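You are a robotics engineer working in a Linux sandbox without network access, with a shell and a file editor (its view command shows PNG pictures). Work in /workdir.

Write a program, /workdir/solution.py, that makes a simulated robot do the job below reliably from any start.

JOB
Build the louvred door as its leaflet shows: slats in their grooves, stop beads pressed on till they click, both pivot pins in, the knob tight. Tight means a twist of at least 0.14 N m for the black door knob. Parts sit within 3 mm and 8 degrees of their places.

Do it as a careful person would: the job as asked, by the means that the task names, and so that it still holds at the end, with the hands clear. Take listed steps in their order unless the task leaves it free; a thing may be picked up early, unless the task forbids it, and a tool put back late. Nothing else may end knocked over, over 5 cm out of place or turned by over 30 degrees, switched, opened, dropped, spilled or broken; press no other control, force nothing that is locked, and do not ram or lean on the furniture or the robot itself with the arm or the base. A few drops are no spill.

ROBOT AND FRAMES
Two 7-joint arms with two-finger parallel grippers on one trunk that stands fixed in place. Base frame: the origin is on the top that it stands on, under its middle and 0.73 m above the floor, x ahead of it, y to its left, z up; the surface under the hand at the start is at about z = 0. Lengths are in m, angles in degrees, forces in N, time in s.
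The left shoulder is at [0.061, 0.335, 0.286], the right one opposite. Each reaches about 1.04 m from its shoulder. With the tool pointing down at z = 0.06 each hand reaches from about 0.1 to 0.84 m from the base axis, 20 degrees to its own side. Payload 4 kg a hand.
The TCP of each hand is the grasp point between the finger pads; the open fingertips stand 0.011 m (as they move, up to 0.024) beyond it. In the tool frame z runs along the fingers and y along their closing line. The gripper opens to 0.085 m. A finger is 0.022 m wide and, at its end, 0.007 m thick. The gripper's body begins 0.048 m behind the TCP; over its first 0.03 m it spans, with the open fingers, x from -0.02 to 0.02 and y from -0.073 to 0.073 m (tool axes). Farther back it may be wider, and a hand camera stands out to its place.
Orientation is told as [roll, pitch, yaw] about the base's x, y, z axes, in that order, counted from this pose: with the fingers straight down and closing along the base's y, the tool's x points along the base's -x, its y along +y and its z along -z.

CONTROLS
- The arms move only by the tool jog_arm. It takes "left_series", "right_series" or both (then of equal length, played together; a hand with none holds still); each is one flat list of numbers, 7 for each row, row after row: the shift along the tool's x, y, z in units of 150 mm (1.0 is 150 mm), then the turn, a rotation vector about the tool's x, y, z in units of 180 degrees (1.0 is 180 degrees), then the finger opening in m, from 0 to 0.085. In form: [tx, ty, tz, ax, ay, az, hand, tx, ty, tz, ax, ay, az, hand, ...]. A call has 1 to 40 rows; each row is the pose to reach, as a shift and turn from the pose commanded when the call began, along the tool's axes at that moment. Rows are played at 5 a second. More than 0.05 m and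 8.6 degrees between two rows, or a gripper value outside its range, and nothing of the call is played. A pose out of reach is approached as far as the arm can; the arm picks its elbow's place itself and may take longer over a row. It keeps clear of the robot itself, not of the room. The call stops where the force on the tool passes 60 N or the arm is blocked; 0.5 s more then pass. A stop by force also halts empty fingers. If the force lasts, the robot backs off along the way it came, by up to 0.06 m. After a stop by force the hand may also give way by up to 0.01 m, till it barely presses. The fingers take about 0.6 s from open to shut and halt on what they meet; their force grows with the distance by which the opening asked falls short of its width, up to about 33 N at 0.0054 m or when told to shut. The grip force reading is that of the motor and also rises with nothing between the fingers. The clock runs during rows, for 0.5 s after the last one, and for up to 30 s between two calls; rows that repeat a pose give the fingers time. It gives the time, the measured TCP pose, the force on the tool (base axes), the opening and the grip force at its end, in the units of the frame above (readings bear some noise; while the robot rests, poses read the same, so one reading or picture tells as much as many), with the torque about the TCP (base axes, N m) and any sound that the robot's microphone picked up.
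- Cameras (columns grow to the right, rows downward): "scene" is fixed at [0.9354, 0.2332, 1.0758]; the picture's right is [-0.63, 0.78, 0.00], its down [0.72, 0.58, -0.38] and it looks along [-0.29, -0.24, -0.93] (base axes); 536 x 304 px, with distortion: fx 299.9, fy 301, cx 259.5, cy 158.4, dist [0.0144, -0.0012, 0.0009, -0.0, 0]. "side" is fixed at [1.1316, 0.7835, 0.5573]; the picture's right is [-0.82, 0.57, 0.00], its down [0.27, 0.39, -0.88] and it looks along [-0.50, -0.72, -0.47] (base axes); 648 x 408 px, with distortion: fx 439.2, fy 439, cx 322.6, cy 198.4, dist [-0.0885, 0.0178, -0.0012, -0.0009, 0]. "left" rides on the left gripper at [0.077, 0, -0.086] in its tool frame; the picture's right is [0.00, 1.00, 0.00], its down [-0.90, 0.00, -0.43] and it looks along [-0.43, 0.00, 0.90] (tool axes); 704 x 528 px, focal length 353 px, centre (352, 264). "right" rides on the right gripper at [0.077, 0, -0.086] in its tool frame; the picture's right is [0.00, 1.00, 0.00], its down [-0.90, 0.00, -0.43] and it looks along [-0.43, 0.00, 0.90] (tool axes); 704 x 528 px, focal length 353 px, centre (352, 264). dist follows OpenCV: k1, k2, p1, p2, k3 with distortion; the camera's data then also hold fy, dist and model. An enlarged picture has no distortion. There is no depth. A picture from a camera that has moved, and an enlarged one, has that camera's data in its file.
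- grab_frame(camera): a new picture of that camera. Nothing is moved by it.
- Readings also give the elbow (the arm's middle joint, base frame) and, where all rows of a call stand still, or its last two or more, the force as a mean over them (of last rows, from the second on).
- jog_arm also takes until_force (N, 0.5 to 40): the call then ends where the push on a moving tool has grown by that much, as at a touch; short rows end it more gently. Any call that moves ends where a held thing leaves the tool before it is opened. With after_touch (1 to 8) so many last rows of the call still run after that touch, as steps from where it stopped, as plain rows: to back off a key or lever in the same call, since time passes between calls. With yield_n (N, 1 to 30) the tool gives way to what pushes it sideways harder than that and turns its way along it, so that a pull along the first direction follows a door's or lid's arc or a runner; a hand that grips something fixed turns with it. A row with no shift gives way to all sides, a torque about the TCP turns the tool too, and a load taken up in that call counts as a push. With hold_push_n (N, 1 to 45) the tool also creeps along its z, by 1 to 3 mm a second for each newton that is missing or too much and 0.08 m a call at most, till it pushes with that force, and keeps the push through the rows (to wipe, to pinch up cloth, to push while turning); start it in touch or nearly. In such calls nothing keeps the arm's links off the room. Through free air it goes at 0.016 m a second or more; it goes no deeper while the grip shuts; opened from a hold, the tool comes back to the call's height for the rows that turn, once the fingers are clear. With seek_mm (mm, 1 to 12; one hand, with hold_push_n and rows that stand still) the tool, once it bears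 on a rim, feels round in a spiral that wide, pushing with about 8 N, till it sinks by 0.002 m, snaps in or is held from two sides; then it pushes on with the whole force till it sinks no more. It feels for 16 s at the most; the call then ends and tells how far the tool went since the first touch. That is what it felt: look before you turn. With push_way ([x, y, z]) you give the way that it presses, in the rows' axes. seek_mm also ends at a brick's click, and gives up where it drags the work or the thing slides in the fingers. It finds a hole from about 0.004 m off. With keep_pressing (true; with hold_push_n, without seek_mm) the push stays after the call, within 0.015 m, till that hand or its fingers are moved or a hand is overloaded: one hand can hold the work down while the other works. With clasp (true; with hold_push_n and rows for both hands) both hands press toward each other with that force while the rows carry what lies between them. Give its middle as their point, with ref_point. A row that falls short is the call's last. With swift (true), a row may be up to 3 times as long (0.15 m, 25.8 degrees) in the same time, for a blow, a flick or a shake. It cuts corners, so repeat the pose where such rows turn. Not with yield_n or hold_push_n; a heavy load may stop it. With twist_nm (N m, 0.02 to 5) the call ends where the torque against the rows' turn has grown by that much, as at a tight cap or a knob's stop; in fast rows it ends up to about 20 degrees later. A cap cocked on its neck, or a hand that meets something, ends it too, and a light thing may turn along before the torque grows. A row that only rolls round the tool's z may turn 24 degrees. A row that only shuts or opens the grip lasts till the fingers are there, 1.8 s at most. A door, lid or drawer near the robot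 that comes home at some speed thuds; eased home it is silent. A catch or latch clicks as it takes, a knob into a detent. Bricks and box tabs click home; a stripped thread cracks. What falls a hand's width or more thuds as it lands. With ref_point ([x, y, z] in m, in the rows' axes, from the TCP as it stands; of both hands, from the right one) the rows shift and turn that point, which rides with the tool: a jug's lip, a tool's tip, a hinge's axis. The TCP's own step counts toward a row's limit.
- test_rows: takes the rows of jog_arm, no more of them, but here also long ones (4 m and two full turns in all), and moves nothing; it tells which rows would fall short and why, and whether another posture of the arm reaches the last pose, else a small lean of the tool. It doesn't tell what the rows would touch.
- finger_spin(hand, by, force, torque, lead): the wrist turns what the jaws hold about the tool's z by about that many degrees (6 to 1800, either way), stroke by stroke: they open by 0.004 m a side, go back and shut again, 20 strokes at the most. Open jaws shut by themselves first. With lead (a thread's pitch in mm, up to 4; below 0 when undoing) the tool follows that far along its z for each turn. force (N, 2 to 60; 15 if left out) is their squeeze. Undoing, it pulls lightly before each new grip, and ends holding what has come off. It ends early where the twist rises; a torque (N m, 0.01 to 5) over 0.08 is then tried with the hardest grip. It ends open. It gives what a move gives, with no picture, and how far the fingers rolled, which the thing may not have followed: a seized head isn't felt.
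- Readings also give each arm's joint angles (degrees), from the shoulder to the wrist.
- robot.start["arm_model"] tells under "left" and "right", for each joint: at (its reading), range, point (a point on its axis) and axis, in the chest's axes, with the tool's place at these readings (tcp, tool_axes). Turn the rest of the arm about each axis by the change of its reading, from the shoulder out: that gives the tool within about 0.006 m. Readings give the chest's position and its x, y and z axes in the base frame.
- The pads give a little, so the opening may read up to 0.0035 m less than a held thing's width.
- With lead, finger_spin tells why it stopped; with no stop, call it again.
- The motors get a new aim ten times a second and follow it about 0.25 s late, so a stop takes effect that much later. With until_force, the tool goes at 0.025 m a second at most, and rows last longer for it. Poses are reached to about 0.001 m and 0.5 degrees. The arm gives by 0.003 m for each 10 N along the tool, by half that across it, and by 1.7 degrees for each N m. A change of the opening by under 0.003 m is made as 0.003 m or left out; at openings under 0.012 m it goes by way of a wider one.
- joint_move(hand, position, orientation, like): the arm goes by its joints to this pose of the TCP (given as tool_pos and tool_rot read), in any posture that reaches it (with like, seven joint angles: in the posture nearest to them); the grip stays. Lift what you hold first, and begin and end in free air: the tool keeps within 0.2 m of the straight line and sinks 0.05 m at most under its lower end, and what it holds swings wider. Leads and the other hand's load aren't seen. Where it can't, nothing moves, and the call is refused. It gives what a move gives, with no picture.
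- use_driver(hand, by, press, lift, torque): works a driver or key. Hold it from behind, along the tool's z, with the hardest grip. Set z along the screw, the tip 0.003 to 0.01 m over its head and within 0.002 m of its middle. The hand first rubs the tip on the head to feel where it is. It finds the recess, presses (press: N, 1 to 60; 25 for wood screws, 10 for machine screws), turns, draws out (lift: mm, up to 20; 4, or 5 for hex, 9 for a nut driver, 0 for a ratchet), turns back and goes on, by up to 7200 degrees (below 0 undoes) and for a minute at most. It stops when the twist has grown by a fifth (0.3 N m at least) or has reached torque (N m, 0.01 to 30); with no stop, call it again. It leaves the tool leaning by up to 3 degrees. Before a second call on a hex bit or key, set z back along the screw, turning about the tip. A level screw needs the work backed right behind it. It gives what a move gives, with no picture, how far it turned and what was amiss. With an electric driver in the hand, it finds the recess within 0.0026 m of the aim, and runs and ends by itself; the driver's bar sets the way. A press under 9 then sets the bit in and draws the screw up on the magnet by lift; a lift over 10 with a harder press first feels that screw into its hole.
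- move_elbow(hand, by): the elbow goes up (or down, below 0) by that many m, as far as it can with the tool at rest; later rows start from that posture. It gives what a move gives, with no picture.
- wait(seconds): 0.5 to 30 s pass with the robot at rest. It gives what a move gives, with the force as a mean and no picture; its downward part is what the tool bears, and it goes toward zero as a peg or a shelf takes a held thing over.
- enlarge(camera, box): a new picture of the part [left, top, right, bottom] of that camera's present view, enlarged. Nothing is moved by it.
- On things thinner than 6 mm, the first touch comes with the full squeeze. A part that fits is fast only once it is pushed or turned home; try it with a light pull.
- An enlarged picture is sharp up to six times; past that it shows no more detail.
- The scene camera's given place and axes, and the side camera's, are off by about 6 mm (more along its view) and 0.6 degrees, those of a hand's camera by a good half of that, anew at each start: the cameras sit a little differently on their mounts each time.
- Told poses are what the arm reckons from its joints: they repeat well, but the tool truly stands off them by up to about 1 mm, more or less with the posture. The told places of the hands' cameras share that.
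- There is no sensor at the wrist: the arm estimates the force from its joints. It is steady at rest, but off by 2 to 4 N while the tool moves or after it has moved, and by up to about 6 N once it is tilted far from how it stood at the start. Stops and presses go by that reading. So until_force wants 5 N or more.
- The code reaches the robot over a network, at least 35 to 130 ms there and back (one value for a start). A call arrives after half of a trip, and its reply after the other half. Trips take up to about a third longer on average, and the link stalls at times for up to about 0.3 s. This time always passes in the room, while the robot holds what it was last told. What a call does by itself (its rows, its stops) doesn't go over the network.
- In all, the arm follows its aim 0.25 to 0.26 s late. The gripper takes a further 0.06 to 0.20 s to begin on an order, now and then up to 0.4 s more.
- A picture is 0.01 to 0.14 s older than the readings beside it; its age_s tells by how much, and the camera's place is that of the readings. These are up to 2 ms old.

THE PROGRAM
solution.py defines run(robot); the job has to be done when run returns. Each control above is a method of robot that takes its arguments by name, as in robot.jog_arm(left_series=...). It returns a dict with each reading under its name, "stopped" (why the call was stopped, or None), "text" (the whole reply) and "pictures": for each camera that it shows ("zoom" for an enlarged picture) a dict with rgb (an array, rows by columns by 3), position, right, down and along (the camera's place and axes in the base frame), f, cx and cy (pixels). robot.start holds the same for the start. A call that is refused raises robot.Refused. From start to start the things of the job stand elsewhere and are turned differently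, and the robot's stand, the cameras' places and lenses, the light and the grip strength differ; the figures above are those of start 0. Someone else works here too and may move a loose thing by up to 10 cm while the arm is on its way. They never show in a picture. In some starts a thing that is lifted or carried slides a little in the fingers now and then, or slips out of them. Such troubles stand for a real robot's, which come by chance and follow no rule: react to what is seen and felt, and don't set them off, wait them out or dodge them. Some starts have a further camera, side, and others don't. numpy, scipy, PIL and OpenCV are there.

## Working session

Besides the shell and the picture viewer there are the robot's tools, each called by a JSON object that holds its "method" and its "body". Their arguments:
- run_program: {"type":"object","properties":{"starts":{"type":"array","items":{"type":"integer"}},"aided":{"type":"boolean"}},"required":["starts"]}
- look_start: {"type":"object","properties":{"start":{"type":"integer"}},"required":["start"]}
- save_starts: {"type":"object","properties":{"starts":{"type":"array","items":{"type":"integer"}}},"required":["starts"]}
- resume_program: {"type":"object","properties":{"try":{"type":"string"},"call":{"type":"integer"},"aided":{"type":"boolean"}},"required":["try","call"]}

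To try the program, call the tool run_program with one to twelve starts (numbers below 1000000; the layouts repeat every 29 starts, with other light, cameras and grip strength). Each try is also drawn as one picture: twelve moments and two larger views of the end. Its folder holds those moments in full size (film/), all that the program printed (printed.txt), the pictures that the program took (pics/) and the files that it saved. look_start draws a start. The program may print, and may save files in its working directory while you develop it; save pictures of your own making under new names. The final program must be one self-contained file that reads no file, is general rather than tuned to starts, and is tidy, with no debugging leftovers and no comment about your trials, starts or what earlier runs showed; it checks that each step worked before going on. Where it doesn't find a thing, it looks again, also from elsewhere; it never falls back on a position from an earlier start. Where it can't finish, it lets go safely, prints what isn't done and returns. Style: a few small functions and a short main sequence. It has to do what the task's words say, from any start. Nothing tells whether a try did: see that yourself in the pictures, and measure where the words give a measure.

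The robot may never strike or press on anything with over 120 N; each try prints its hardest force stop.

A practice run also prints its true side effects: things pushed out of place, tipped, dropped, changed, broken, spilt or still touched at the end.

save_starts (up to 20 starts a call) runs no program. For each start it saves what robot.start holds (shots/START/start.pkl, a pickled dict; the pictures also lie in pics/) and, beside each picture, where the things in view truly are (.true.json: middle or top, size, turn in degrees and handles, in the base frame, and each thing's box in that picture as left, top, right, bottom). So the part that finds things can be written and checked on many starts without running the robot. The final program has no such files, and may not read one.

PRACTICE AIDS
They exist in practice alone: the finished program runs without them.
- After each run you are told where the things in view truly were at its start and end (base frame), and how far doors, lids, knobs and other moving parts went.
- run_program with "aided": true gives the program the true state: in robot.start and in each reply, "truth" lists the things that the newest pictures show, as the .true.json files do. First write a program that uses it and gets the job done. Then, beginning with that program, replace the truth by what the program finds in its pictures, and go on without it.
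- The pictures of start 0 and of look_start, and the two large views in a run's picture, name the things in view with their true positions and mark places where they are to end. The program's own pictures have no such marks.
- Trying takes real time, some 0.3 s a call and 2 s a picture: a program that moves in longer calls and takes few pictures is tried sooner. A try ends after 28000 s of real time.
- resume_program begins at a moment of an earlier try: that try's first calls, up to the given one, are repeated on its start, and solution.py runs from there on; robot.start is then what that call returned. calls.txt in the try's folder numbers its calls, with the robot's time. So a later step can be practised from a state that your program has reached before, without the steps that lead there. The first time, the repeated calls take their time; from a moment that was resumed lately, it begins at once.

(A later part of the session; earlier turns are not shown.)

View /workdir/m.png

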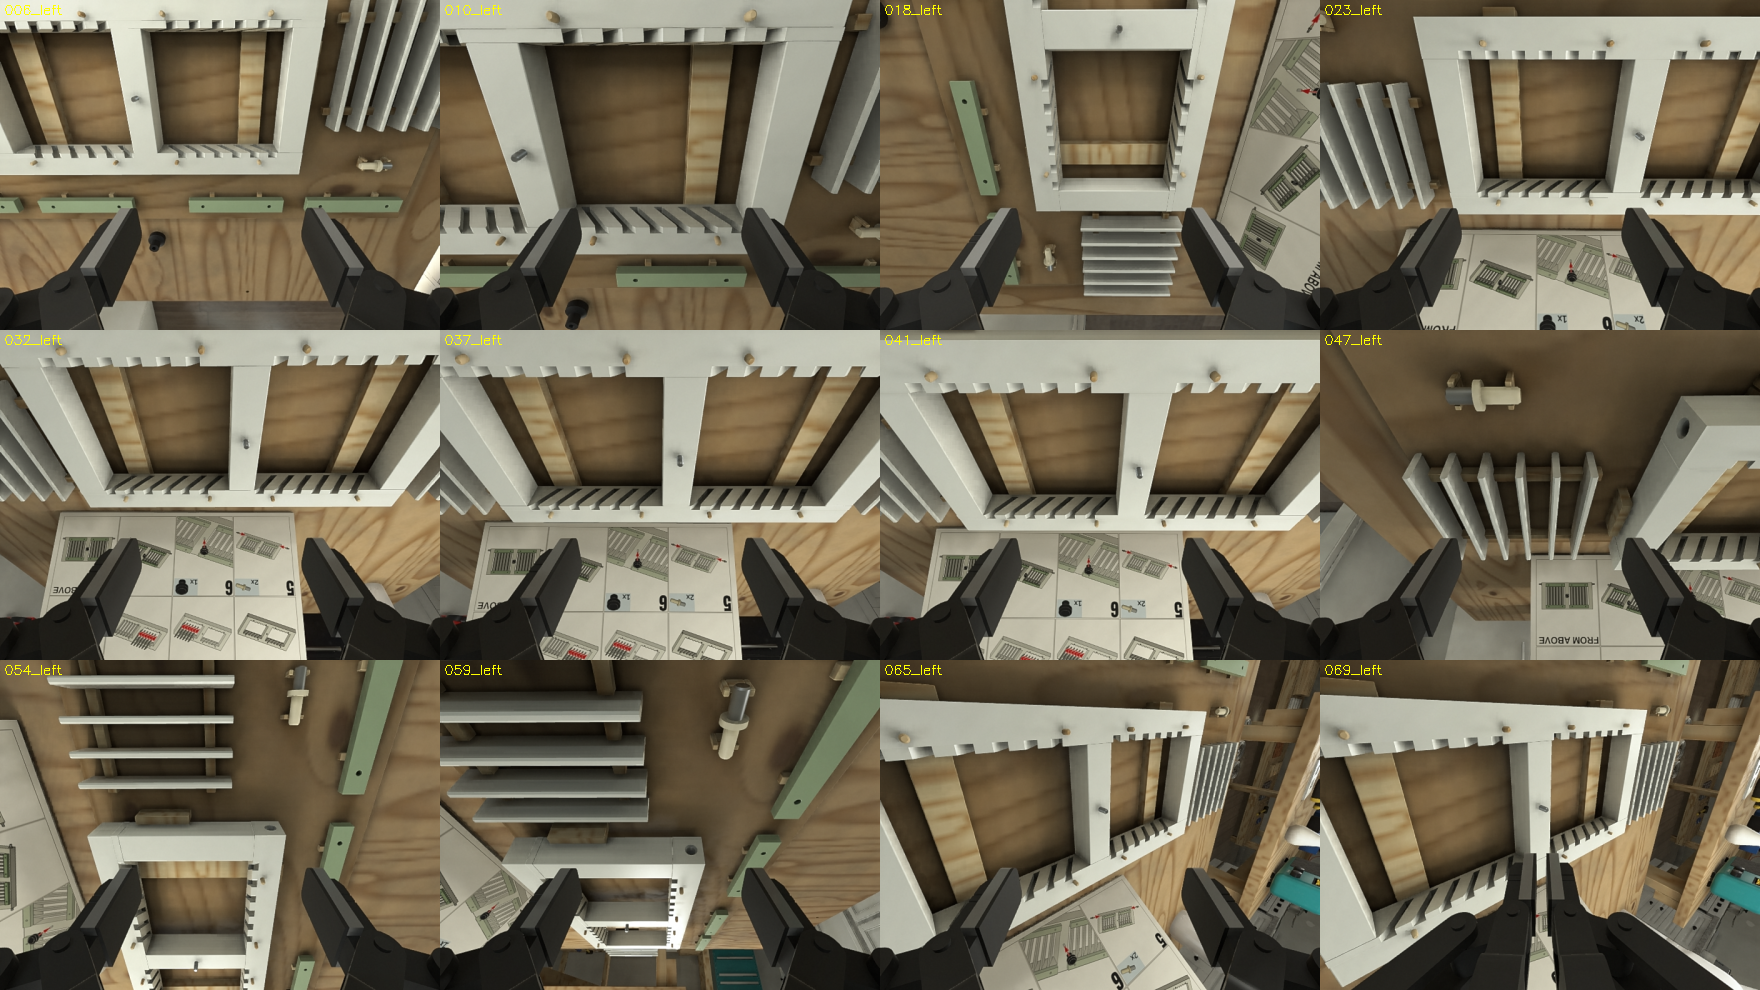

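View /workdir/m2.png

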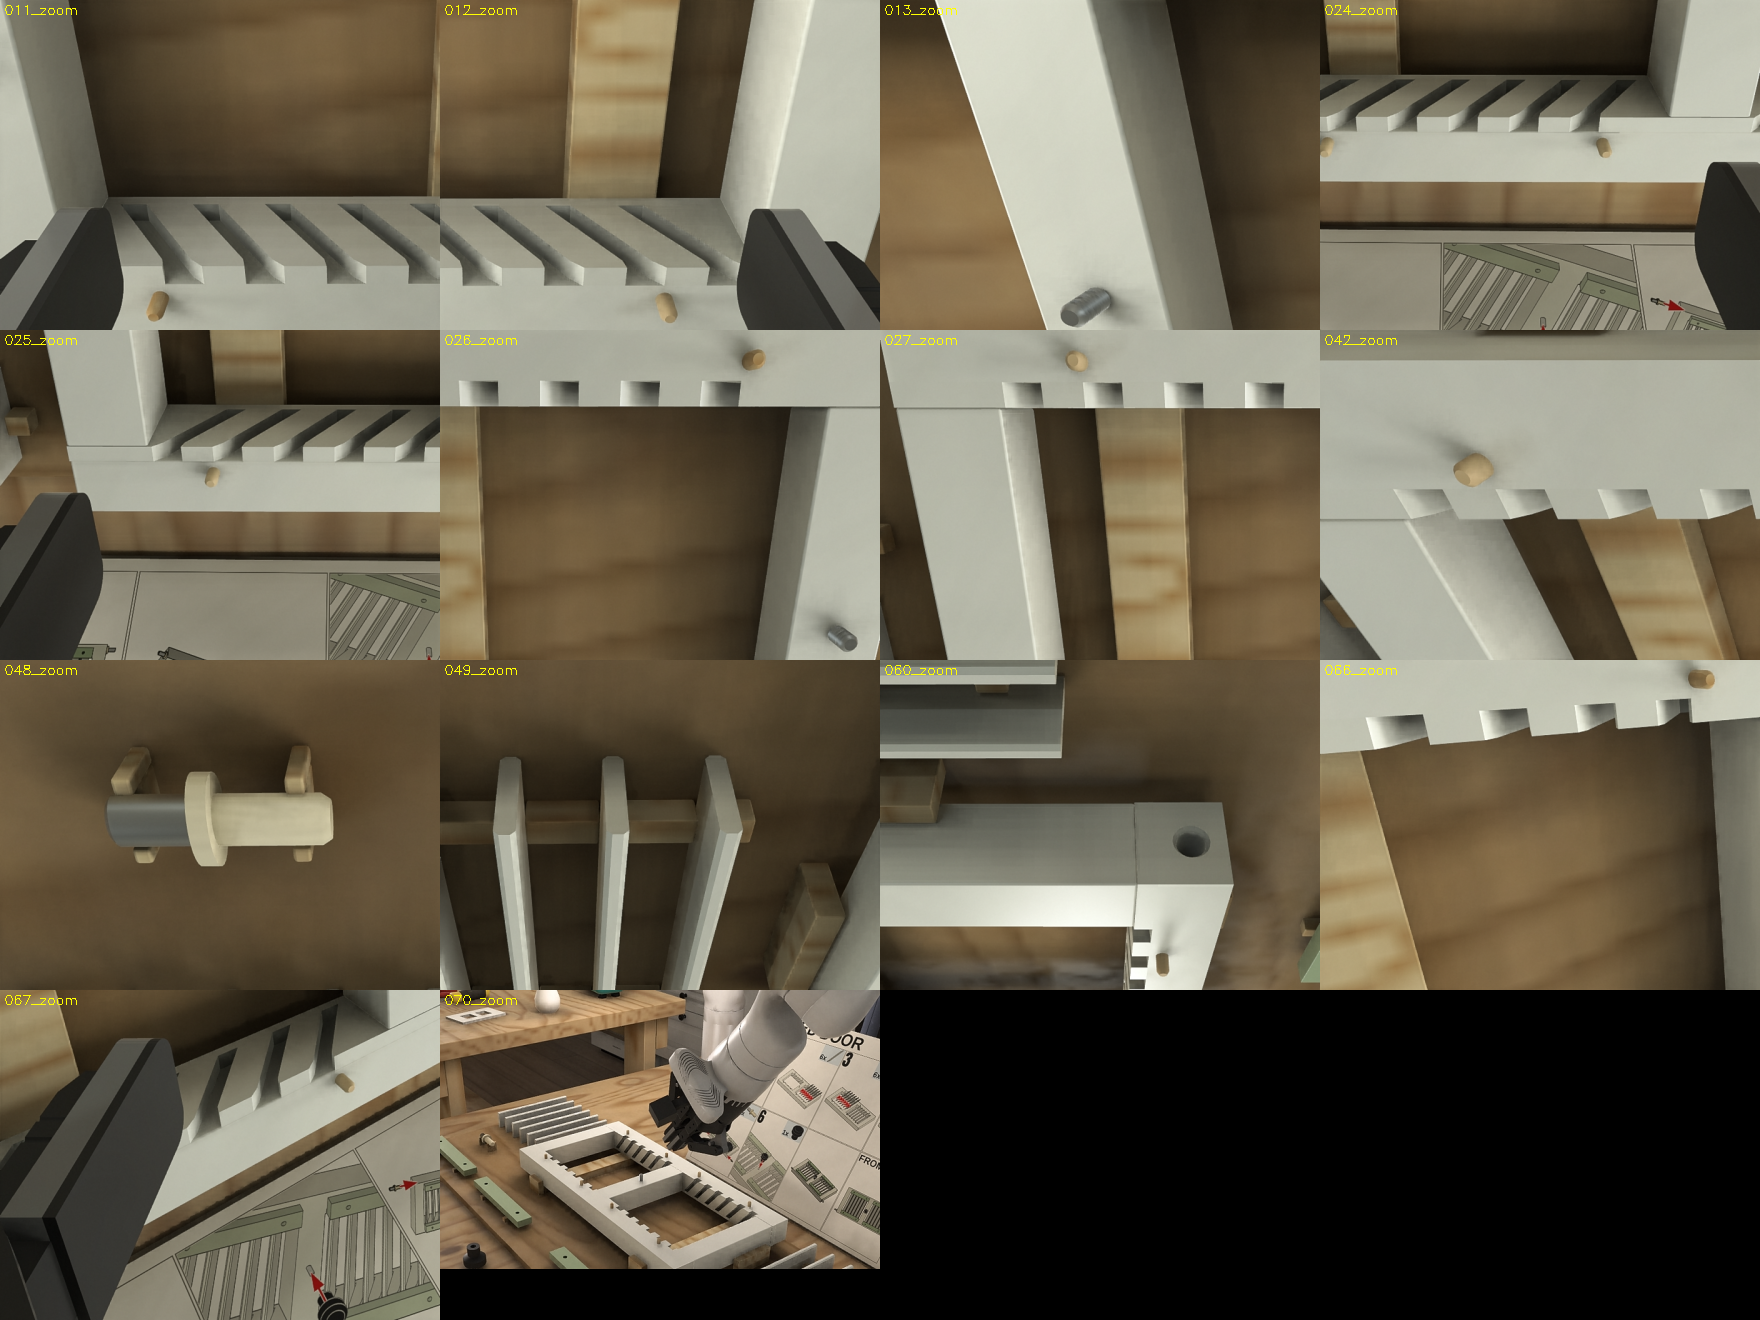

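```bash
cd /workdir; cat > dev/vis.py <<'EOF'
import numpy as np, cv2, json, pickle
from scipy.spatial.transform import Rotation as Rot
from scipy.ndimage import map_coordinates
from scipy.optimize import least_squares
def load(path):
    d=json.load(open(path[:-4]+'.json')); d['rgb']=cv2.imread(path)[:,:,::-1].copy(); d['name']=path; return d
def campose(pic, m=np.zeros(6)):
    A=np.array([pic['right'],pic['down'],pic['along']],float).T
    u,_,vt=np.linalg.svd(A); A=u@vt
    return np.array(pic['position'])+A@m[3:], A@Rot.from_rotvec(m[:3]).as_matrix()
def proj(pic,P,m=np.zeros(6)):
    c,A=campose(pic,m); q=(np.asarray(P,float)-c)@A
    return q[...,:2]/q[...,2:]*pic['f']+[pic['cx'],pic['cy']]
def back(pic,uv,axis,val,m=np.zeros(6)):
    c,A=campose(pic,m); uv=np.asarray(uv,float)
    d=np.concatenate([(uv-[pic['cx'],pic['cy']])/pic['f'],np.ones(uv.shape[:-1]+(1,))],-1)@A.T
    return c+d*((val-c[axis])/d[...,axis])[...,None]
EOF
python3 - <<'EOF'
import sys; sys.path.insert(0,'/workdir/dev')
from vis import *
np.set_printoptions(precision=4,suppress=True,linewidth=150)
p=load('/workdir/runs/003_start0/pics/005_right.png')
for z in (0.05,0.056,0.06):
    print(back(p,[(120,32),(646,32),(578,267),(175,267),(169,79),(361,79),(400,79),(595,79),(194,60),(331,60),(433,60),(570,60)],2,z)[:,:2].T-np.array([[0.555],[0.06]]))
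for s in range(0,29,2):
    d=pickle.load(open(f'/workdir/shots/{s}/start.pkl','rb'))
    o=[]
    for side in ('left','right'):
        pic=d['pictures'][side]
        R=Rot.from_euler('xyz',d[side+'_tool_rot'],degrees=True).as_matrix()@np.diag([-1,1,-1])
        o+=[R.T@(pic['position']-np.array(d[side+'_tool_pos'])),R.T@pic['along'],pic['f'],pic['rgb'].shape[:2]]
    print(s,*o,d['pictures']['scene']['position'],d['pictures']['scene']['f'],d['pictures']['scene']['rgb'].shape[:2])
print(json.load(open('/workdir/runs/005_start0/pics/011_zoom.json')),json.load(open('/workdir/runs/005_start0/pics/010_left.json')))
EOF
```

```text
[[-0.0741 -0.0739  0.1392  0.1388 -0.0402 -0.0401 -0.0401 -0.04   -0.0543 -0.0542 -0.0541 -0.0541]
 [-0.2086  0.2194  0.2229 -0.2102 -0.1764 -0.0122  0.0211  0.188  -0.1523 -0.0375  0.0479  0.1628]]
[[-0.0733 -0.073   0.1363  0.1359 -0.04   -0.0399 -0.0398 -0.0397 -0.0538 -0.0537 -0.0537 -0.0536]
 [-0.2053  0.2152  0.2186 -0.2068 -0.1737 -0.0124  0.0204  0.1843 -0.15   -0.0372  0.0467  0.1596]]
[[-0.0727 -0.0725  0.1343  0.1339 -0.0398 -0.0397 -0.0397 -0.0396 -0.0535 -0.0534 -0.0534 -0.0533]
 [-0.2031  0.2124  0.2158 -0.2046 -0.1718 -0.0125  0.0199  0.1819 -0.1484 -0.037   0.046   0.1574]]
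0 [ 0.0763  0.0003 -0.086 ] [-0.4304  0.0012  0.9027] 353.2 (528, 704) [ 0.0768 -0.0003 -0.0862] [-0.4304  0.0005  0.9027] 353.2 (528, 704) [0.9354 0.2332 1.0758] 299.9 (304, 536)
2 [ 0.078   0.0005 -0.0859] [-0.4296  0.0011  0.903 ] 353.2 (528, 704) [ 0.0761  0.0006 -0.0864] [-0.429   0.0014  0.9033] 353.2 (528, 704) [ 0.7296 -0.0057  1.1291] 371.1 (304, 536)
4 [ 0.0761  0.001  -0.0859] [-0.4309 -0.0001  0.9024] 353.2 (528, 704) [ 0.0746 -0.0008 -0.0812] [-0.4299  0.001   0.9029] 353.2 (528, 704) [ 0.8739 -0.0386  1.0689] 305.8 (304, 536)
6 [ 0.0758 -0.0008 -0.0859] [-0.43   -0.001   0.9028] 353.2 (528, 704) [ 0.0776 -0.     -0.0861] [-0.43   -0.0005  0.9028] 353.2 (528, 704) [ 0.742  -0.1117  1.1377] 263.3 (304, 536)
8 [ 0.0769  0.0006 -0.0861] [-0.4293  0.0009  0.9032] 353.2 (528, 704) [ 0.0762  0.     -0.0866] [-0.4294  0.0003  0.9032] 353.2 (528, 704) [ 0.9786 -0.136   1.061 ] 322.2 (304, 536)
10 [ 0.0762 -0.0008 -0.086 ] [-0.4306  0.0004  0.9026] 353.2 (528, 704) [ 0.0774  0.     -0.0861] [-0.4302  0.0014  0.9028] 353.2 (528, 704) [ 0.9821 -0.0447  1.0578] 350.3 (304, 536)
12 [ 0.0761 -0.0008 -0.0858] [-0.4314  0.0006  0.9022] 353.2 (528, 704) [ 0.0776  0.0004 -0.086 ] [-0.431   0.0007  0.9024] 353.2 (528, 704) [ 0.9243 -0.2586  1.0397] 249.3 (304, 536)
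14 [ 0.0764  0.001  -0.0859] [-0.4308 -0.0024  0.9024] 353.2 (528, 704) [ 0.0763 -0.0003 -0.0861] [-0.4316 -0.0026  0.9021] 353.2 (528, 704) [ 0.9375 -0.0727  1.0697] 343.6 (304, 536)
16 [ 0.0756  0.0006 -0.0859] [-0.4307  0.0005  0.9025] 353.2 (528, 704) [ 0.0768 -0.0006 -0.0861] [-0.4299  0.0009  0.9029] 353.2 (528, 704) [ 0.9192 -0.2093  1.053 ] 241.0 (304, 536)
18 [ 0.0776  0.0009 -0.086 ] [-0.4289 -0.001   0.9034] 353.2 (528, 704) [ 0.0761 -0.0003 -0.0861] [-0.4288  0.0002  0.9033] 353.2 (528, 704) [ 0.9907 -0.1315  1.058 ] 299.6 (304, 536)
20 [ 0.0779 -0.0003 -0.0857] [-0.4313 -0.0005  0.9022] 353.2 (528, 704) [ 0.0766  0.0006 -0.0862] [-0.4316 -0.0002  0.9021] 353.2 (528, 704) [ 0.8589 -0.0072  1.1096] 417.5 (304, 536)
22 [ 0.0771 -0.0013 -0.0859] [-0.4292 -0.0005  0.9032] 353.2 (528, 704) [ 0.0772  0.0008 -0.0863] [-0.4298 -0.0015  0.903 ] 353.2 (528, 704) [ 1.0821 -0.2791  1.3666] 417.5 (304, 536)
24 [ 0.0765 -0.0006 -0.0858] [-0.4297 -0.0005  0.9029] 353.2 (528, 704) [ 0.0774 -0.0001 -0.0861] [-0.4285 -0.0009  0.9035] 353.2 (528, 704) [0.8166 0.0758 1.0997] 372.2 (304, 536)
26 [ 0.0776 -0.0007 -0.0861] [-0.4305  0.001   0.9026] 353.2 (528, 704) [ 0.0766  0.001  -0.0866] [-0.4306  0.0004  0.9026] 353.2 (528, 704) [0.9523 0.0085 1.0824] 399.3 (304, 536)
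28 [ 0.078  -0.0009 -0.0861] [-0.4301  0.0004  0.9027] 353.2 (528, 704) [ 0.0767  0.001  -0.0865] [-0.4299  0.0011  0.903 ] 353.2 (528, 704) [ 0.9363 -0.0859  1.0503] 393.5 (304, 536)
{'position': [0.5234, 0.1609, 0.216], 'right': [0.0004, 1.0, 0.0002], 'down': [0.9026, -0.0005, 0.4305], 'along': [0.4305, 0.0001, -0.9026], 'f': 1058.1, 'cx': 572.2, 'cy': 126.2, 'age_s': 0.098} {'position': [0.5234, 0.1609, 0.216], 'right': [0.0004, 1.0, 0.0002], 'down': [0.9026, -0.0005, 0.4305], 'along': [0.4305, 0.0001, -0.9026], 'f': 353.2, 'cx': 352.0, 'cy': 264.0, 'age_s': 0.118}
```

```bash
cd /workdir; cat >> dev/vis.py <<'EOF'
def edge_meas(pic, P, D, m, reach, sign=None, img=None, thr=4):
    """P pts on edges, D directions; returns measured uv, normals, strength"""
    if img is None: img=cv2.GaussianBlur(pic['rgb'].astype(np.float32).mean(2),(0,0),0.7)
    uv=proj(pic,P,m); t=proj(pic,P+1e-3*D,m)-uv; t/=np.linalg.norm(t,axis=1,keepdims=True); n=np.stack([-t[:,1],t[:,0]],1)
    s=np.arange(-reach,reach+.01,0.25)
    prof=0
    for k in (-1.5,0,1.5):
        q=uv[:,None]+n[:,None]*s[None,:,None]+k*t[:,None]
        prof=prof+map_coordinates(img,[q[...,1],q[...,0]],order=1,mode='nearest')/3
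    g=np.abs(prof[:,4:]-prof[:,:-4]); ss=s[2:-2]
    i=np.clip(g.argmax(1),1,len(ss)-2); r=np.arange(len(P))
    a,b,c=g[r,i-1],g[r,i],g[r,i+1]
    off=ss[i]+0.25*np.clip(0.5*(a-c)/(a-2*b+c-1e-9),-1,1)
    h,w=img.shape
    cpos,A=campose(pic,m)
    ok=(b>thr)&(uv[:,0]>3)&(uv[:,0]<w-4)&(uv[:,1]>3)&(uv[:,1]<h-4)&(np.abs(off)<reach-0.8)&(((P-cpos)@A)[:,2]>0.03)
    return uv+n*off[:,None], n, ok
EOF
cat > dev/fit1.py <<'EOF'
import sys,glob; sys.path.insert(0,'/workdir/dev')
from vis import *
np.set_printoptions(precision=4,suppress=True,linewidth=150)
pics=[load(f) for f in sorted(glob.glob('/workdir/runs/005_start0/pics/*_left.png'))]
par=dict(x=0.586,y=0.062,yaw=0,z=0.056,wo=0.105,wi=0.072,lo=0.210,li=0.178,lm=0.0165,zb=0.024,
  m0=0,m1=0,m2=0,m3=0,m4=0,m5=0)
def model(p,cam):
    S=[]
    z=p['z']
    def seg(a,b,n): 
        a,b=np.array(a),np.array(b)
        for t in np.linspace(0.06,0.94,n): S.append((a+(b-a)*t,(b-a)/np.linalg.norm(b-a)))
    cx,cy=cam[0]-0.586,cam[1]-0.062
    for s in (-1,1):
        # silhouette edge: top if camera is inside of it else bottom
        zz=z if s*cx<0.105 else p['zb']
        seg((s*p['wo'],-0.2,zz),(s*p['wo'],0.2,zz),40)
        zz=z if s*cy<0.21 else p['zb']
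        seg((-0.1,s*p['lo'],zz),(0.1,s*p['lo'],zz),20)
        zz=z if s*cy>0.178 else p['zb']
        seg((-0.05,s*p['li'],zz),(0.05,s*p['li'],zz),14)
        zz=z if s*cy<0.0165 else p['zb']
        seg((-0.05,s*p['lm'],zz),(0.05,s*p['lm'],zz),14)
        for t in (-1,1):
            zz=z if s*cx>0.072 else p['zb']
            seg((s*p['wi'],t*0.04,zz),(s*p['wi'],t*0.16,zz),14)
    P=np.array([a for a,_ in S]); D=np.array([b for _,b in S])
    R=Rot.from_euler('z',p['yaw']).as_matrix()
    return P@R.T+[p['x'],p['y'],0], D@R.T
keys=list(par)
def mount(p): return np.array([p['m%d'%i] for i in range(6)],float)
for reach in (12,8,5,3,2.5,2.5):
    obs=[]
    for pic in pics:
        P,D=model(par,pic['position']); uv,n,ok=edge_meas(pic,P,D,mount(par),reach,thr=12)
        ok&=uv[:,1]<320+0*uv[:,0]+200*(abs(uv[:,0]-352)<100)*('069' not in pic['name'])
        obs.append((uv,n,ok))
    def res(v):
        p=dict(zip(keys,v)); o=[]
        for pic,(uv,n,ok) in zip(pics,obs):
            P,_=model(p,pic['position']); o.append(((proj(pic,P,mount(p))-uv)*n).sum(1)[ok])
        return np.concatenate(o)
    r=least_squares(res,[par[k] for k in keys],loss='cauchy',f_scale=max(0.5,reach/5),x_scale=1e-3,max_nfev=12)
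    par=dict(zip(keys,r.x)); print(reach,len(r.fun),np.median(abs(r.fun)),{k:round(float(v)*1000,2) for k,v in par.items()})
i=0
for pic,(uv,n,ok) in zip(pics,obs):
    print(pic['name'][-12:],ok.sum(),np.median(abs(r.fun[i:i+ok.sum()]))); i+=ok.sum()
pickle.dump(par,open('/workdir/dev/par1.pkl','wb'))
EOF
time python3 dev/fit1.py
```

```text
12 1809 0.2934757503824375 {'x': 585.57, 'y': 59.66, 'yaw': -0.67, 'z': 59.22, 'wo': 103.23, 'wi': 71.2, 'lo': 208.17, 'li': 176.42, 'lm': 15.93, 'zb': 25.44, 'm0': -5.1, 'm1': -4.0, 'm2': 3.31, 'm3': 0.01, 'm4': -2.49, 'm5': 5.38}
8 1801 0.23381404544220133 {'x': 585.62, 'y': 59.68, 'yaw': -0.3, 'z': 59.36, 'wo': 103.12, 'wi': 70.99, 'lo': 208.01, 'li': 176.33, 'lm': 15.92, 'zb': 25.59, 'm0': -4.49, 'm1': -4.51, 'm2': 2.9, 'm3': 0.17, 'm4': -2.29, 'm5': 5.51}
5 1766 0.20958848365066274 {'x': 585.64, 'y': 59.7, 'yaw': -0.23, 'z': 59.35, 'wo': 103.1, 'wi': 70.88, 'lo': 208.01, 'li': 176.29, 'lm': 15.94, 'zb': 25.65, 'm0': -4.17, 'm1': -4.51, 'm2': 2.9, 'm3': 0.17, 'm4': -2.21, 'm5': 5.52}
3 1724 0.2030284557777473 {'x': 585.64, 'y': 59.71, 'yaw': -0.12, 'z': 59.32, 'wo': 103.11, 'wi': 70.82, 'lo': 208.01, 'li': 176.27, 'lm': 15.97, 'zb': 25.67, 'm0': -4.04, 'm1': -4.51, 'm2': 2.95, 'm3': 0.15, 'm4': -2.17, 'm5': 5.54}
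2.5 1727 0.19742550181469695 {'x': 585.64, 'y': 59.71, 'yaw': -0.11, 'z': 59.32, 'wo': 103.11, 'wi': 70.82, 'lo': 208.01, 'li': 176.27, 'lm': 15.98, 'zb': 25.67, 'm0': -3.99, 'm1': -4.49, 'm2': 2.97, 'm3': 0.14, 'm4': -2.15, 'm5': 5.54}
2.5 1726 0.19706074290564757 {'x': 585.64, 'y': 59.71, 'yaw': -0.11, 'z': 59.32, 'wo': 103.11, 'wi': 70.82, 'lo': 208.01, 'li': 176.27, 'lm': 15.98, 'zb': 25.67, 'm0': -3.99, 'm1': -4.49, 'm2': 2.97, 'm3': 0.14, 'm4': -2.15, 'm5': 5.54}
000_left.png 177 0.21524837184615275
006_left.png 164 0.15635952887552135
010_left.png 94 0.20692219462615213
018_left.png 128 0.18252920090590868
023_left.png 152 0.31771760651208264
032_left.png 163 0.19702649830695776
037_left.png 154 0.11118499377925313
041_left.png 126 0.18532518310277024
047_left.png 20 0.352111823644035
054_left.png 103 0.2036544518134087
059_left.png 123 0.2070938723297125
065_left.png 173 0.17125042756297354
069_left.png 149 0.2186364552759304
real	0m8.529s
user	0m11.032s
sys	0m0.056s
```

```bash
cd /workdir; sed -i "s/d\['name'\]=path; return d/d['name']=path; d['cx']-=0.5; d['cy']-=0.5; return d/" dev/vis.py; python3 dev/fit1.py | head -6 | tail -1
cat >> dev/vis.py <<'EOF'
def rectify(pic,m,O,U,V,ur,vr,ppm=10,grid=5):
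    """image of plane O+u*U+v*V, u,v ranges in mm; v up"""
    u=np.arange(ur[0],ur[1],1/ppm); v=np.arange(vr[1],vr[0],-1/ppm)
    P=np.array(O)+u[None,:,None]*1e-3*np.array(U)+v[:,None,None]*1e-3*np.array(V)
    q=proj(pic,P,m).astype(np.float32)
    im=cv2.remap(pic['rgb'][:,:,::-1].copy(),q[...,0],q[...,1],cv2.INTER_CUBIC)
    o=im.copy()
    for a in range(int(np.ceil(ur[0]/grid)*grid),int(ur[1]),grid):
        x=int(round((a-ur[0])*ppm)); cv2.line(o,(x,0),(x,o.shape[0]),(0,0,255),1)
    for a in range(int(np.ceil(vr[0]/grid)*grid),int(vr[1]),grid):
        y=int(round((vr[1]-a)*ppm)); cv2.line(o,(0,y),(o.shape[1],y),(0,0,255),1)
    im=cv2.addWeighted(im,0.75,o,0.25,0)
    for a in range(int(np.ceil(ur[0]/10)*10),int(ur[1]),10): cv2.putText(im,str(a),(int((a-ur[0])*ppm)+2,12),0,0.45,(0,255,255),1)
    for a in range(int(np.ceil(vr[0]/10)*10),int(vr[1]),10): cv2.putText(im,str(a),(2,int((vr[1]-a)*ppm)-2),0,0.45,(0,255,255),1)
    return im
EOF
python3 - <<'EOF'
import sys; sys.path.insert(0,'/workdir/dev')
from vis import *
p=pickle.load(open('/workdir/dev/par1.pkl','rb')); m=np.array([p['m%d'%i] for i in range(6)])
D='/workdir/runs/005_start0/pics/'
X,Y,Z=np.eye(3)
a=np.hstack([rectify(load(D+'011_zoom.png'),m,(p['x']+0.071,p['y'],0),Y,Z,(10,100),(20,64)),rectify(load(D+'012_zoom.png'),m,(p['x']+0.071,p['y'],0),Y,Z,(100,185),(20,64))])
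b=np.hstack([rectify(load(D+'024_zoom.png'),m,(p['x']-0.071,p['y'],0),Y,Z,(10,100),(20,64)),rectify(load(D+'025_zoom.png'),m,(p['x']-0.071,p['y'],0),Y,Z,(100,185),(20,64))])
c=np.hstack([rectify(load(D+'026_zoom.png'),m,(p['x'],p['y'],p['z']),Y,X,(10,100),(64,94)),rectify(load(D+'027_zoom.png'),m,(p['x'],p['y'],p['z']),Y,X,(100,185),(64,94))])
cv2.imwrite('/workdir/m.png',np.vstack([a,b,c]))
EOF
```

```text
2.5 1725 0.19092425647554223 {'x': 585.61, 'y': 59.7, 'yaw': -0.48, 'z': 59.36, 'wo': 103.12, 'wi': 70.84, 'lo': 208.01, 'li': 176.32, 'lm': 15.98, 'zb': 25.7, 'm0': -2.94, 'm1': -5.43, 'm2': 3.25, 'm3': 0.06, 'm4': -2.2, 'm5': 5.55}
```

View /workdir/m.png

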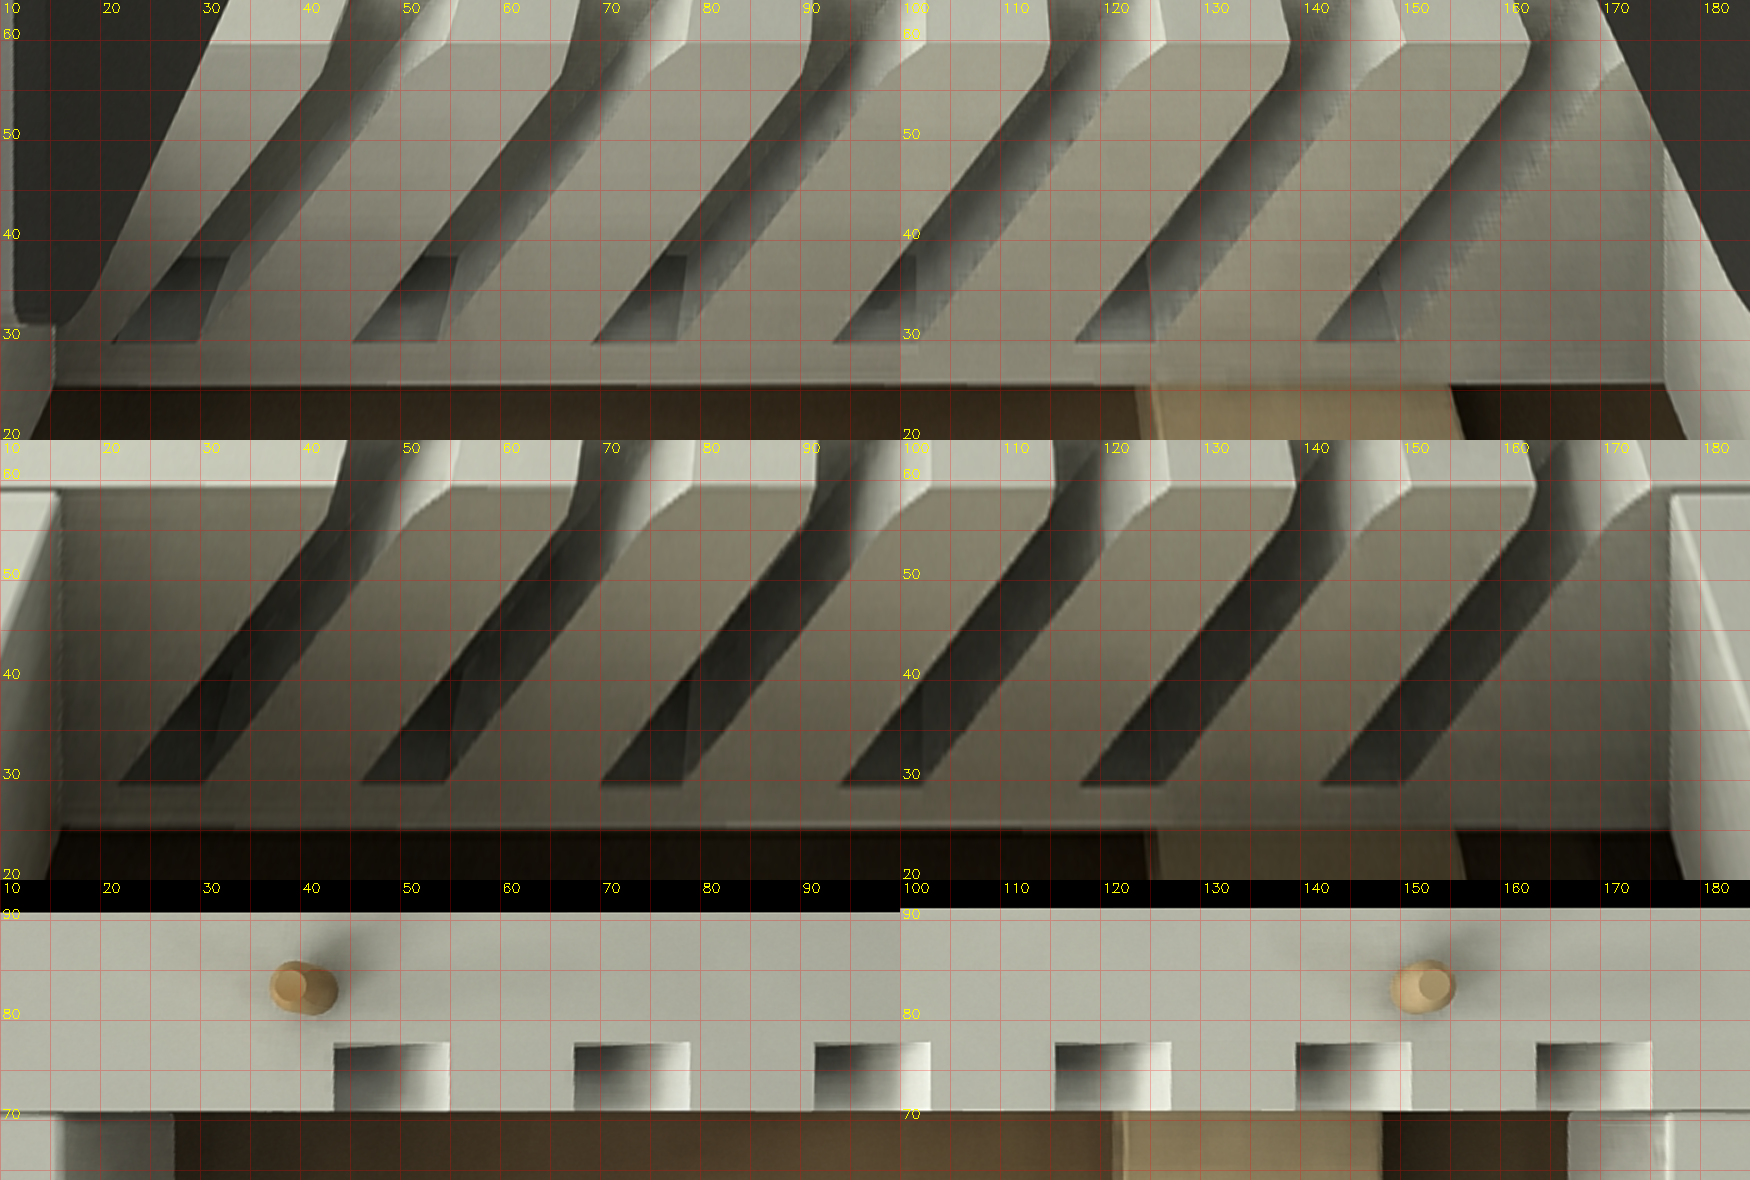

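```bash
cd /workdir
python3 - <<'EOF'
import sys; sys.path.insert(0,'/workdir/dev')
from vis import *
np.set_printoptions(precision=4,suppress=True,linewidth=150)
p=pickle.load(open('/workdir/dev/par1.pkl','rb')); m=np.array([p['m%d'%i] for i in range(6)])
D='/workdir/runs/005_start0/pics/'
X,Y,Z=np.eye(3)
a=rectify(load(D+'048_zoom.png'),m,(p['x'],p['y'],0.028),Y,X,(305,365),(90,124),ppm=12)
b=rectify(load(D+'060_zoom.png'),m,(p['x'],p['y']+0.208,0),X,Z,(60,110),(26,60),ppm=12)
c=rectify(load(D+'010_left.png'),m,(p['x'],p['y'],0.0295),Y,X,(40,205),(160,200),ppm=8)
d=rectify(load(D+'049_zoom.png'),m,(p['x']-0.03+0.077,p['y'],0),Y,Z,(245,325),(8,48),ppm=10)
e=rectify(load(D+'013_zoom.png'),m,(p['x'],p['y'],0),Y,Z,(-20,32),(50,90),ppm=10)
cv2.imwrite('/workdir/m.png',np.vstack([np.hstack([a,b]),c,np.hstack([d,e])]))
def tri(obs):
    A=np.zeros((3,3));b=np.zeros(3)
    for pic,uv in obs:
        c,R=campose(pic); d=R@np.array([(uv[0]-pic['cx'])/pic['f'],(uv[1]-pic['cy'])/pic['f'],1]); d/=np.linalg.norm(d)
        M=np.eye(3)-np.outer(d,d); A+=M;b+=M@c
    return np.linalg.solve(A,b)
sc=load('/workdir/shots/0/pics/000_scene.png'); z=load('/workdir/runs/003_start0/pics/002_zoom.png')
print(tri([(sc,(323,60)),(z,(165,14))]),tri([(sc,(435,127)),(z,(497,101))]),tri([(sc,(380,188)),(z,(345,400))]))
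k=load('/workdir/runs/004_start0/pics/006_zoom.png'); r=load('/workdir/runs/003_start0/pics/005_right.png')
s=648/520
P=tri([(k,(252*s,128*s)),(r,(352,372))]); print('knob top',P)
c,R=campose(k); dist=(P-c)@R[:,2]; print('mm/px',dist/k['f']*s*1000, 'elev',np.degrees(np.arcsin((c-P)[2]/np.linalg.norm(c-P))))
U=np.cross(Z,c-P);U/=np.linalg.norm(U)
cv2.imwrite('/workdir/m2.png',rectify(k,np.zeros(6),P,U,Z,(-25,25),(-45,10),ppm=12))
EOF
```

```text
[ 0.2715 -0.0312  0.2696] [0.2696 0.3756 0.2743] [0.4115 0.3799 0.0094]
knob top [0.8552 0.0407 0.0347]
mm/px 0.25918415223390806 elev 33.40164744034805
```

View /workdir/m.png

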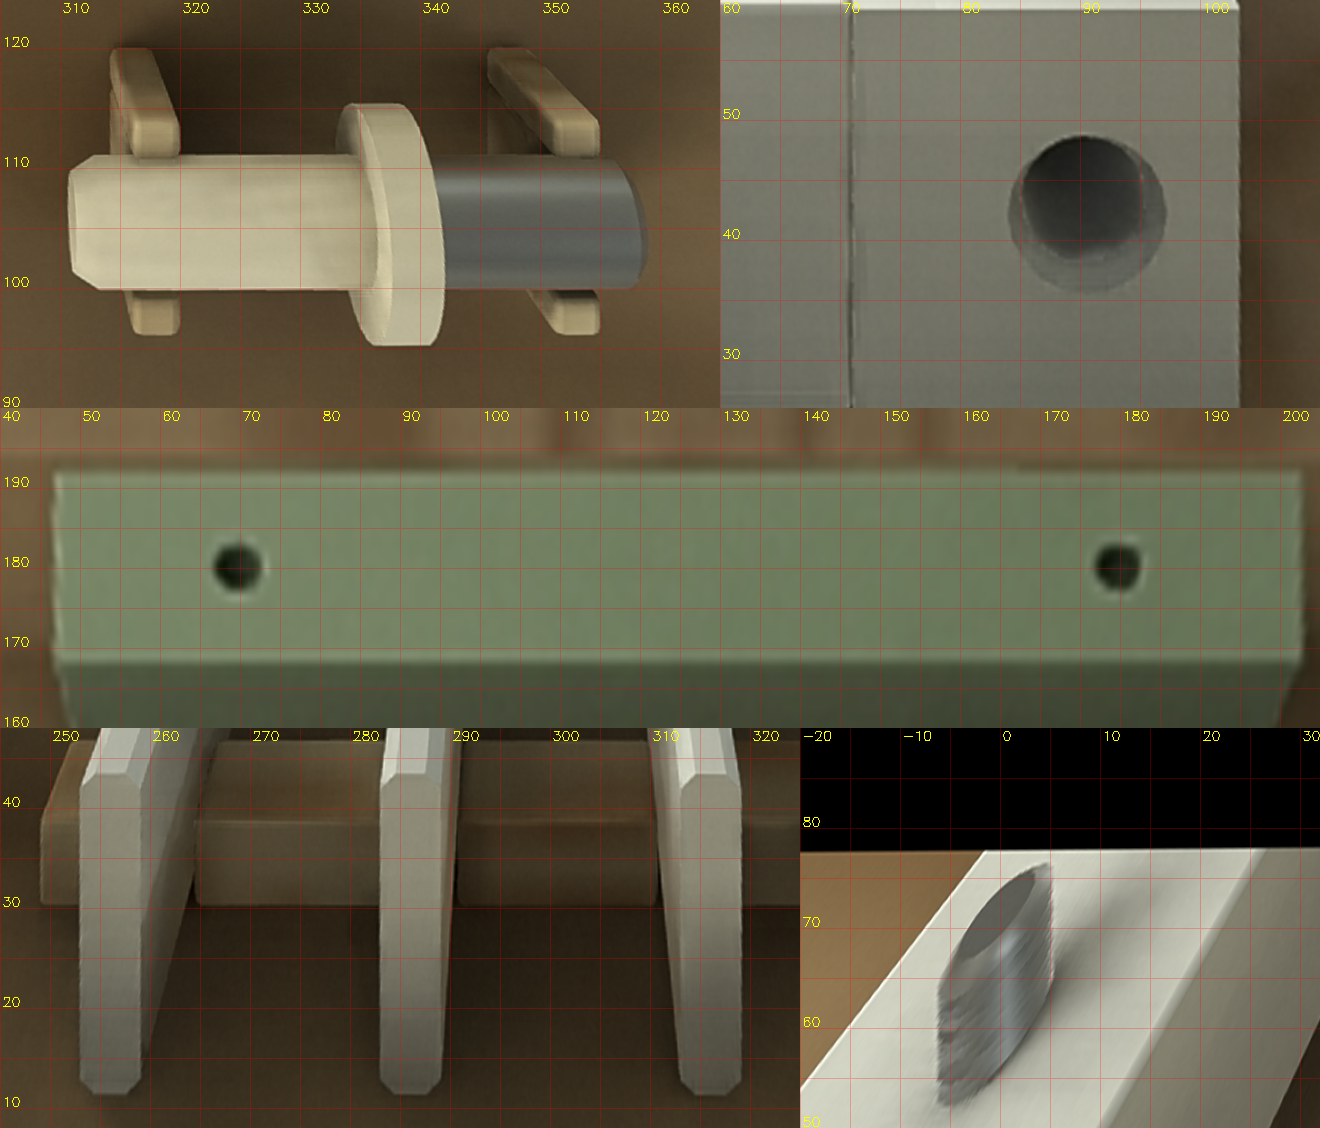

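View /workdir/m2.png

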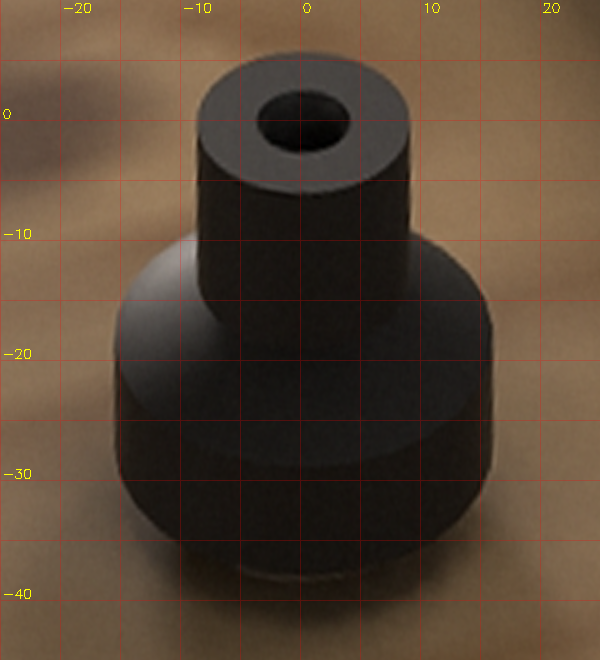

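```bash
cd /workdir
cat > dev/base.py <<'EOF'
import numpy as np, cv2
from scipy.spatial.transform import Rotation as Rot
np.set_printoptions(precision=4,suppress=True,linewidth=160)
DOWN = np.diag([-1.0, 1.0, -1.0]); TIP=0.0243
X,Y,Z=np.eye(3)
def rot(axis,deg): return Rot.from_rotvec(np.radians(deg)*np.asarray(axis,float)).as_matrix()
def work(lean=0,tilt=0,yaw=180): return rot(X,-tilt)@rot(Y,-lean)@rot(Z,yaw)@DOWN
class Arm:
    def __init__(s, robot, side):
        s.robot, s.side = robot, side
        s.take(robot.start); s.grip = 0.085 if robot.start['time']==0 else (0 if robot.start[side+'_finger_force']>5 else robot.start[side+'_width']); s.cp,s.cR=s.p,s.R
    def take(s, r):
        s.r = r
        s.p = np.array(r[s.side+'_tool_pos']); s.R = Rot.from_euler('xyz', r[s.side+'_tool_rot'], degrees=True).as_matrix() @ DOWN
        s.tip=s.p+TIP*s.R[:,2]
    def go(s, way, step=0.045, turn=8.0, hold=0, full=False, **kw):
        """way: list of (tip, R, grip) (None keeps)"""
        out=[]; p,R=s.cp,s.cR
        for w in way:
            q,Q,g=(list(w)+[None,None])[:3]
            Q=R if Q is None else Q
            q=p if q is None else np.array(q,float)-TIP*Q[:,2]
            if g is not None: s.grip=g
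            rv=Rot.from_matrix(R.T@Q).as_rotvec()
            n=max(1,int(np.ceil(max(np.linalg.norm(q-p)/step, np.degrees(np.linalg.norm(rv))/turn))))
            for i in range(1,n+1):
                pp=p+(q-p)*i/n; RR=R@Rot.from_rotvec(rv*i/n).as_matrix()
                out.append(list(s.cR.T@(pp-s.cp)/0.15)+list(Rot.from_matrix(s.cR.T@RR).as_rotvec()/np.pi)+[s.grip])
            p,R=q,Q
        out+=[out[-1]]*hold
        r=s.robot.jog_arm(**{s.side+'_series':[float(v) for row in out for v in row]},**kw)
        s.take(r); s.cp,s.cR=p,R
        print(s.side,r['time'],'tip',s.tip,'err',np.round((s.p-p)*1000,1),np.round(Rot.from_matrix(s.R@R.T).as_rotvec(degrees=True),2),r['stopped'],'F',r[s.side+'_force'],'w',r[s.side+'_width'],r[s.side+'_finger_force'],'J',r[s.side+'_joint angles'])
        extra=[l for l in r['text'].split('\n') if not l.startswith(('left_','right_','time','chest','left joints','right joints'))]
        if extra: print('     ',extra)
        if full: print(r['text'],list(r))
        if r['stopped'] or 'hold_push_n' in kw or 'yield_n' in kw: s.cp,s.cR=s.p,s.R
        return r
    def shot(s,P=None,k=3):
        if P is None: return s.robot.grab_frame(camera=s.side)['pictures'][s.side]
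        c=s.p+s.R@np.array([0.077,0,-0.086])
        ax=s.R@np.array([[0,1,0],[-0.9026,0,-0.4305],[-0.4305,0,0.9026]]).T
        q=ax.T@(np.array(P)-c); u,v=352+353.2*q[0]/q[2],264+353.2*q[1]/q[2]
        w,h=352/k,264/k
        u=np.clip(u,w,704-w); v=np.clip(v,h,528-h)
        return s.robot.enlarge(camera=s.side,box=[int(u-w),int(v-h),int(u+w),int(v+h)])['pictures']['zoom']
def fixed(robot,cam,P,w):
    c=robot.start['pictures'][cam] if cam in robot.start.get('pictures',{}) else robot.grab_frame(camera=cam)['pictures'][cam]
    q=np.array([c['right'],c['down'],c['along']])@(np.array(P)-c['position']); u,v=c['cx']+c['f']*q[0]/q[2],c['cy']+c['f']*q[1]/q[2]
    w=w*c['f']/q[2]/2; h=w*c['rgb'].shape[0]/c['rgb'].shape[1]
    return robot.enlarge(camera=cam,box=[int(u-w),int(v-h),int(u+w),int(v+h)])
EOF
cat dev/base.py > solution.py; cat >> solution.py <<'EOF'
def run(robot):
    L,Rr=Arm(robot,'left'),Arm(robot,'right')
    D=np.array([0.5855,0.0598,0]); 
    Rr.go([([0.45,-0.4,0.33],)])
    L.go([([0.52,0.25,0.25],work(yaw=90)),([0.555,0.3,0.2],work())])
    up=np.array([0,np.sin(np.radians(38)),np.cos(np.radians(38))])
    for k,lean,depth in ((0,0,0.010),(1,0,0.010),(2,15,0.008),(3,30,0.007),(4,0,0.008),(5,30,0.006)):
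        S=D+[-0.030,0.256+0.03*k,0.044-depth]
        L.go([(L.tip*[1,1,0]+[0,0,0.11],),(S+[0,0,0.07],work(lean),0.018),(S+[0,0,0.025],)],hold=2)
        if k==0:
            for i in range(3):
                L.take(robot.wait(seconds=0.5)); print(L.tip)
            pic=L.shot(); print(L.R.T@(pic['position']-L.p),L.R.T@pic['along'],L.R.T@pic['right'])
        L.go([(S,)],step=0.01,hold=2)
        L.go([(None,None,0)],full=k==0)
        G=D+[0,0.096+(k-2.5)*0.02386,0.043]+up*0.017/up[2]
        s0=0.032-depth
        L.go([(S+[0,0,0.085],),(G+up*s0+[0,0,0.03],work(lean,38)),(G+up*(s0+0.008),)],hold=2)
        pic=L.shot(); print(L.R.T@(pic['position']-L.p),L.R.T@pic['along'],L.R.T@pic['right'])
        if k in (0,3): L.shot(G+[0.06,0,0.005])
        for i in range(2):
            e=G+up*(s0+0.008)-L.tip
            L.go([(L.cp+TIP*L.cR[:,2]+e,)])
        c=L.cp+TIP*L.cR[:,2]
        end=0.010+0.011*np.sin(np.radians(lean))
        L.go([(c-up*(s0+0.008-end),)],step=0.004,until_force=8,full=k==0)
        L.go([(None,None,0.011)],hold=2)
        L.go([(L.tip+up*0.04,)])
        L.shot()
    L.go([([0.55,0.2,0.2],work())]); L.shot()
    fixed(robot,'side',D+[0,0.1,0.05],0.25)
EOF
```

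```text
(no output)
```

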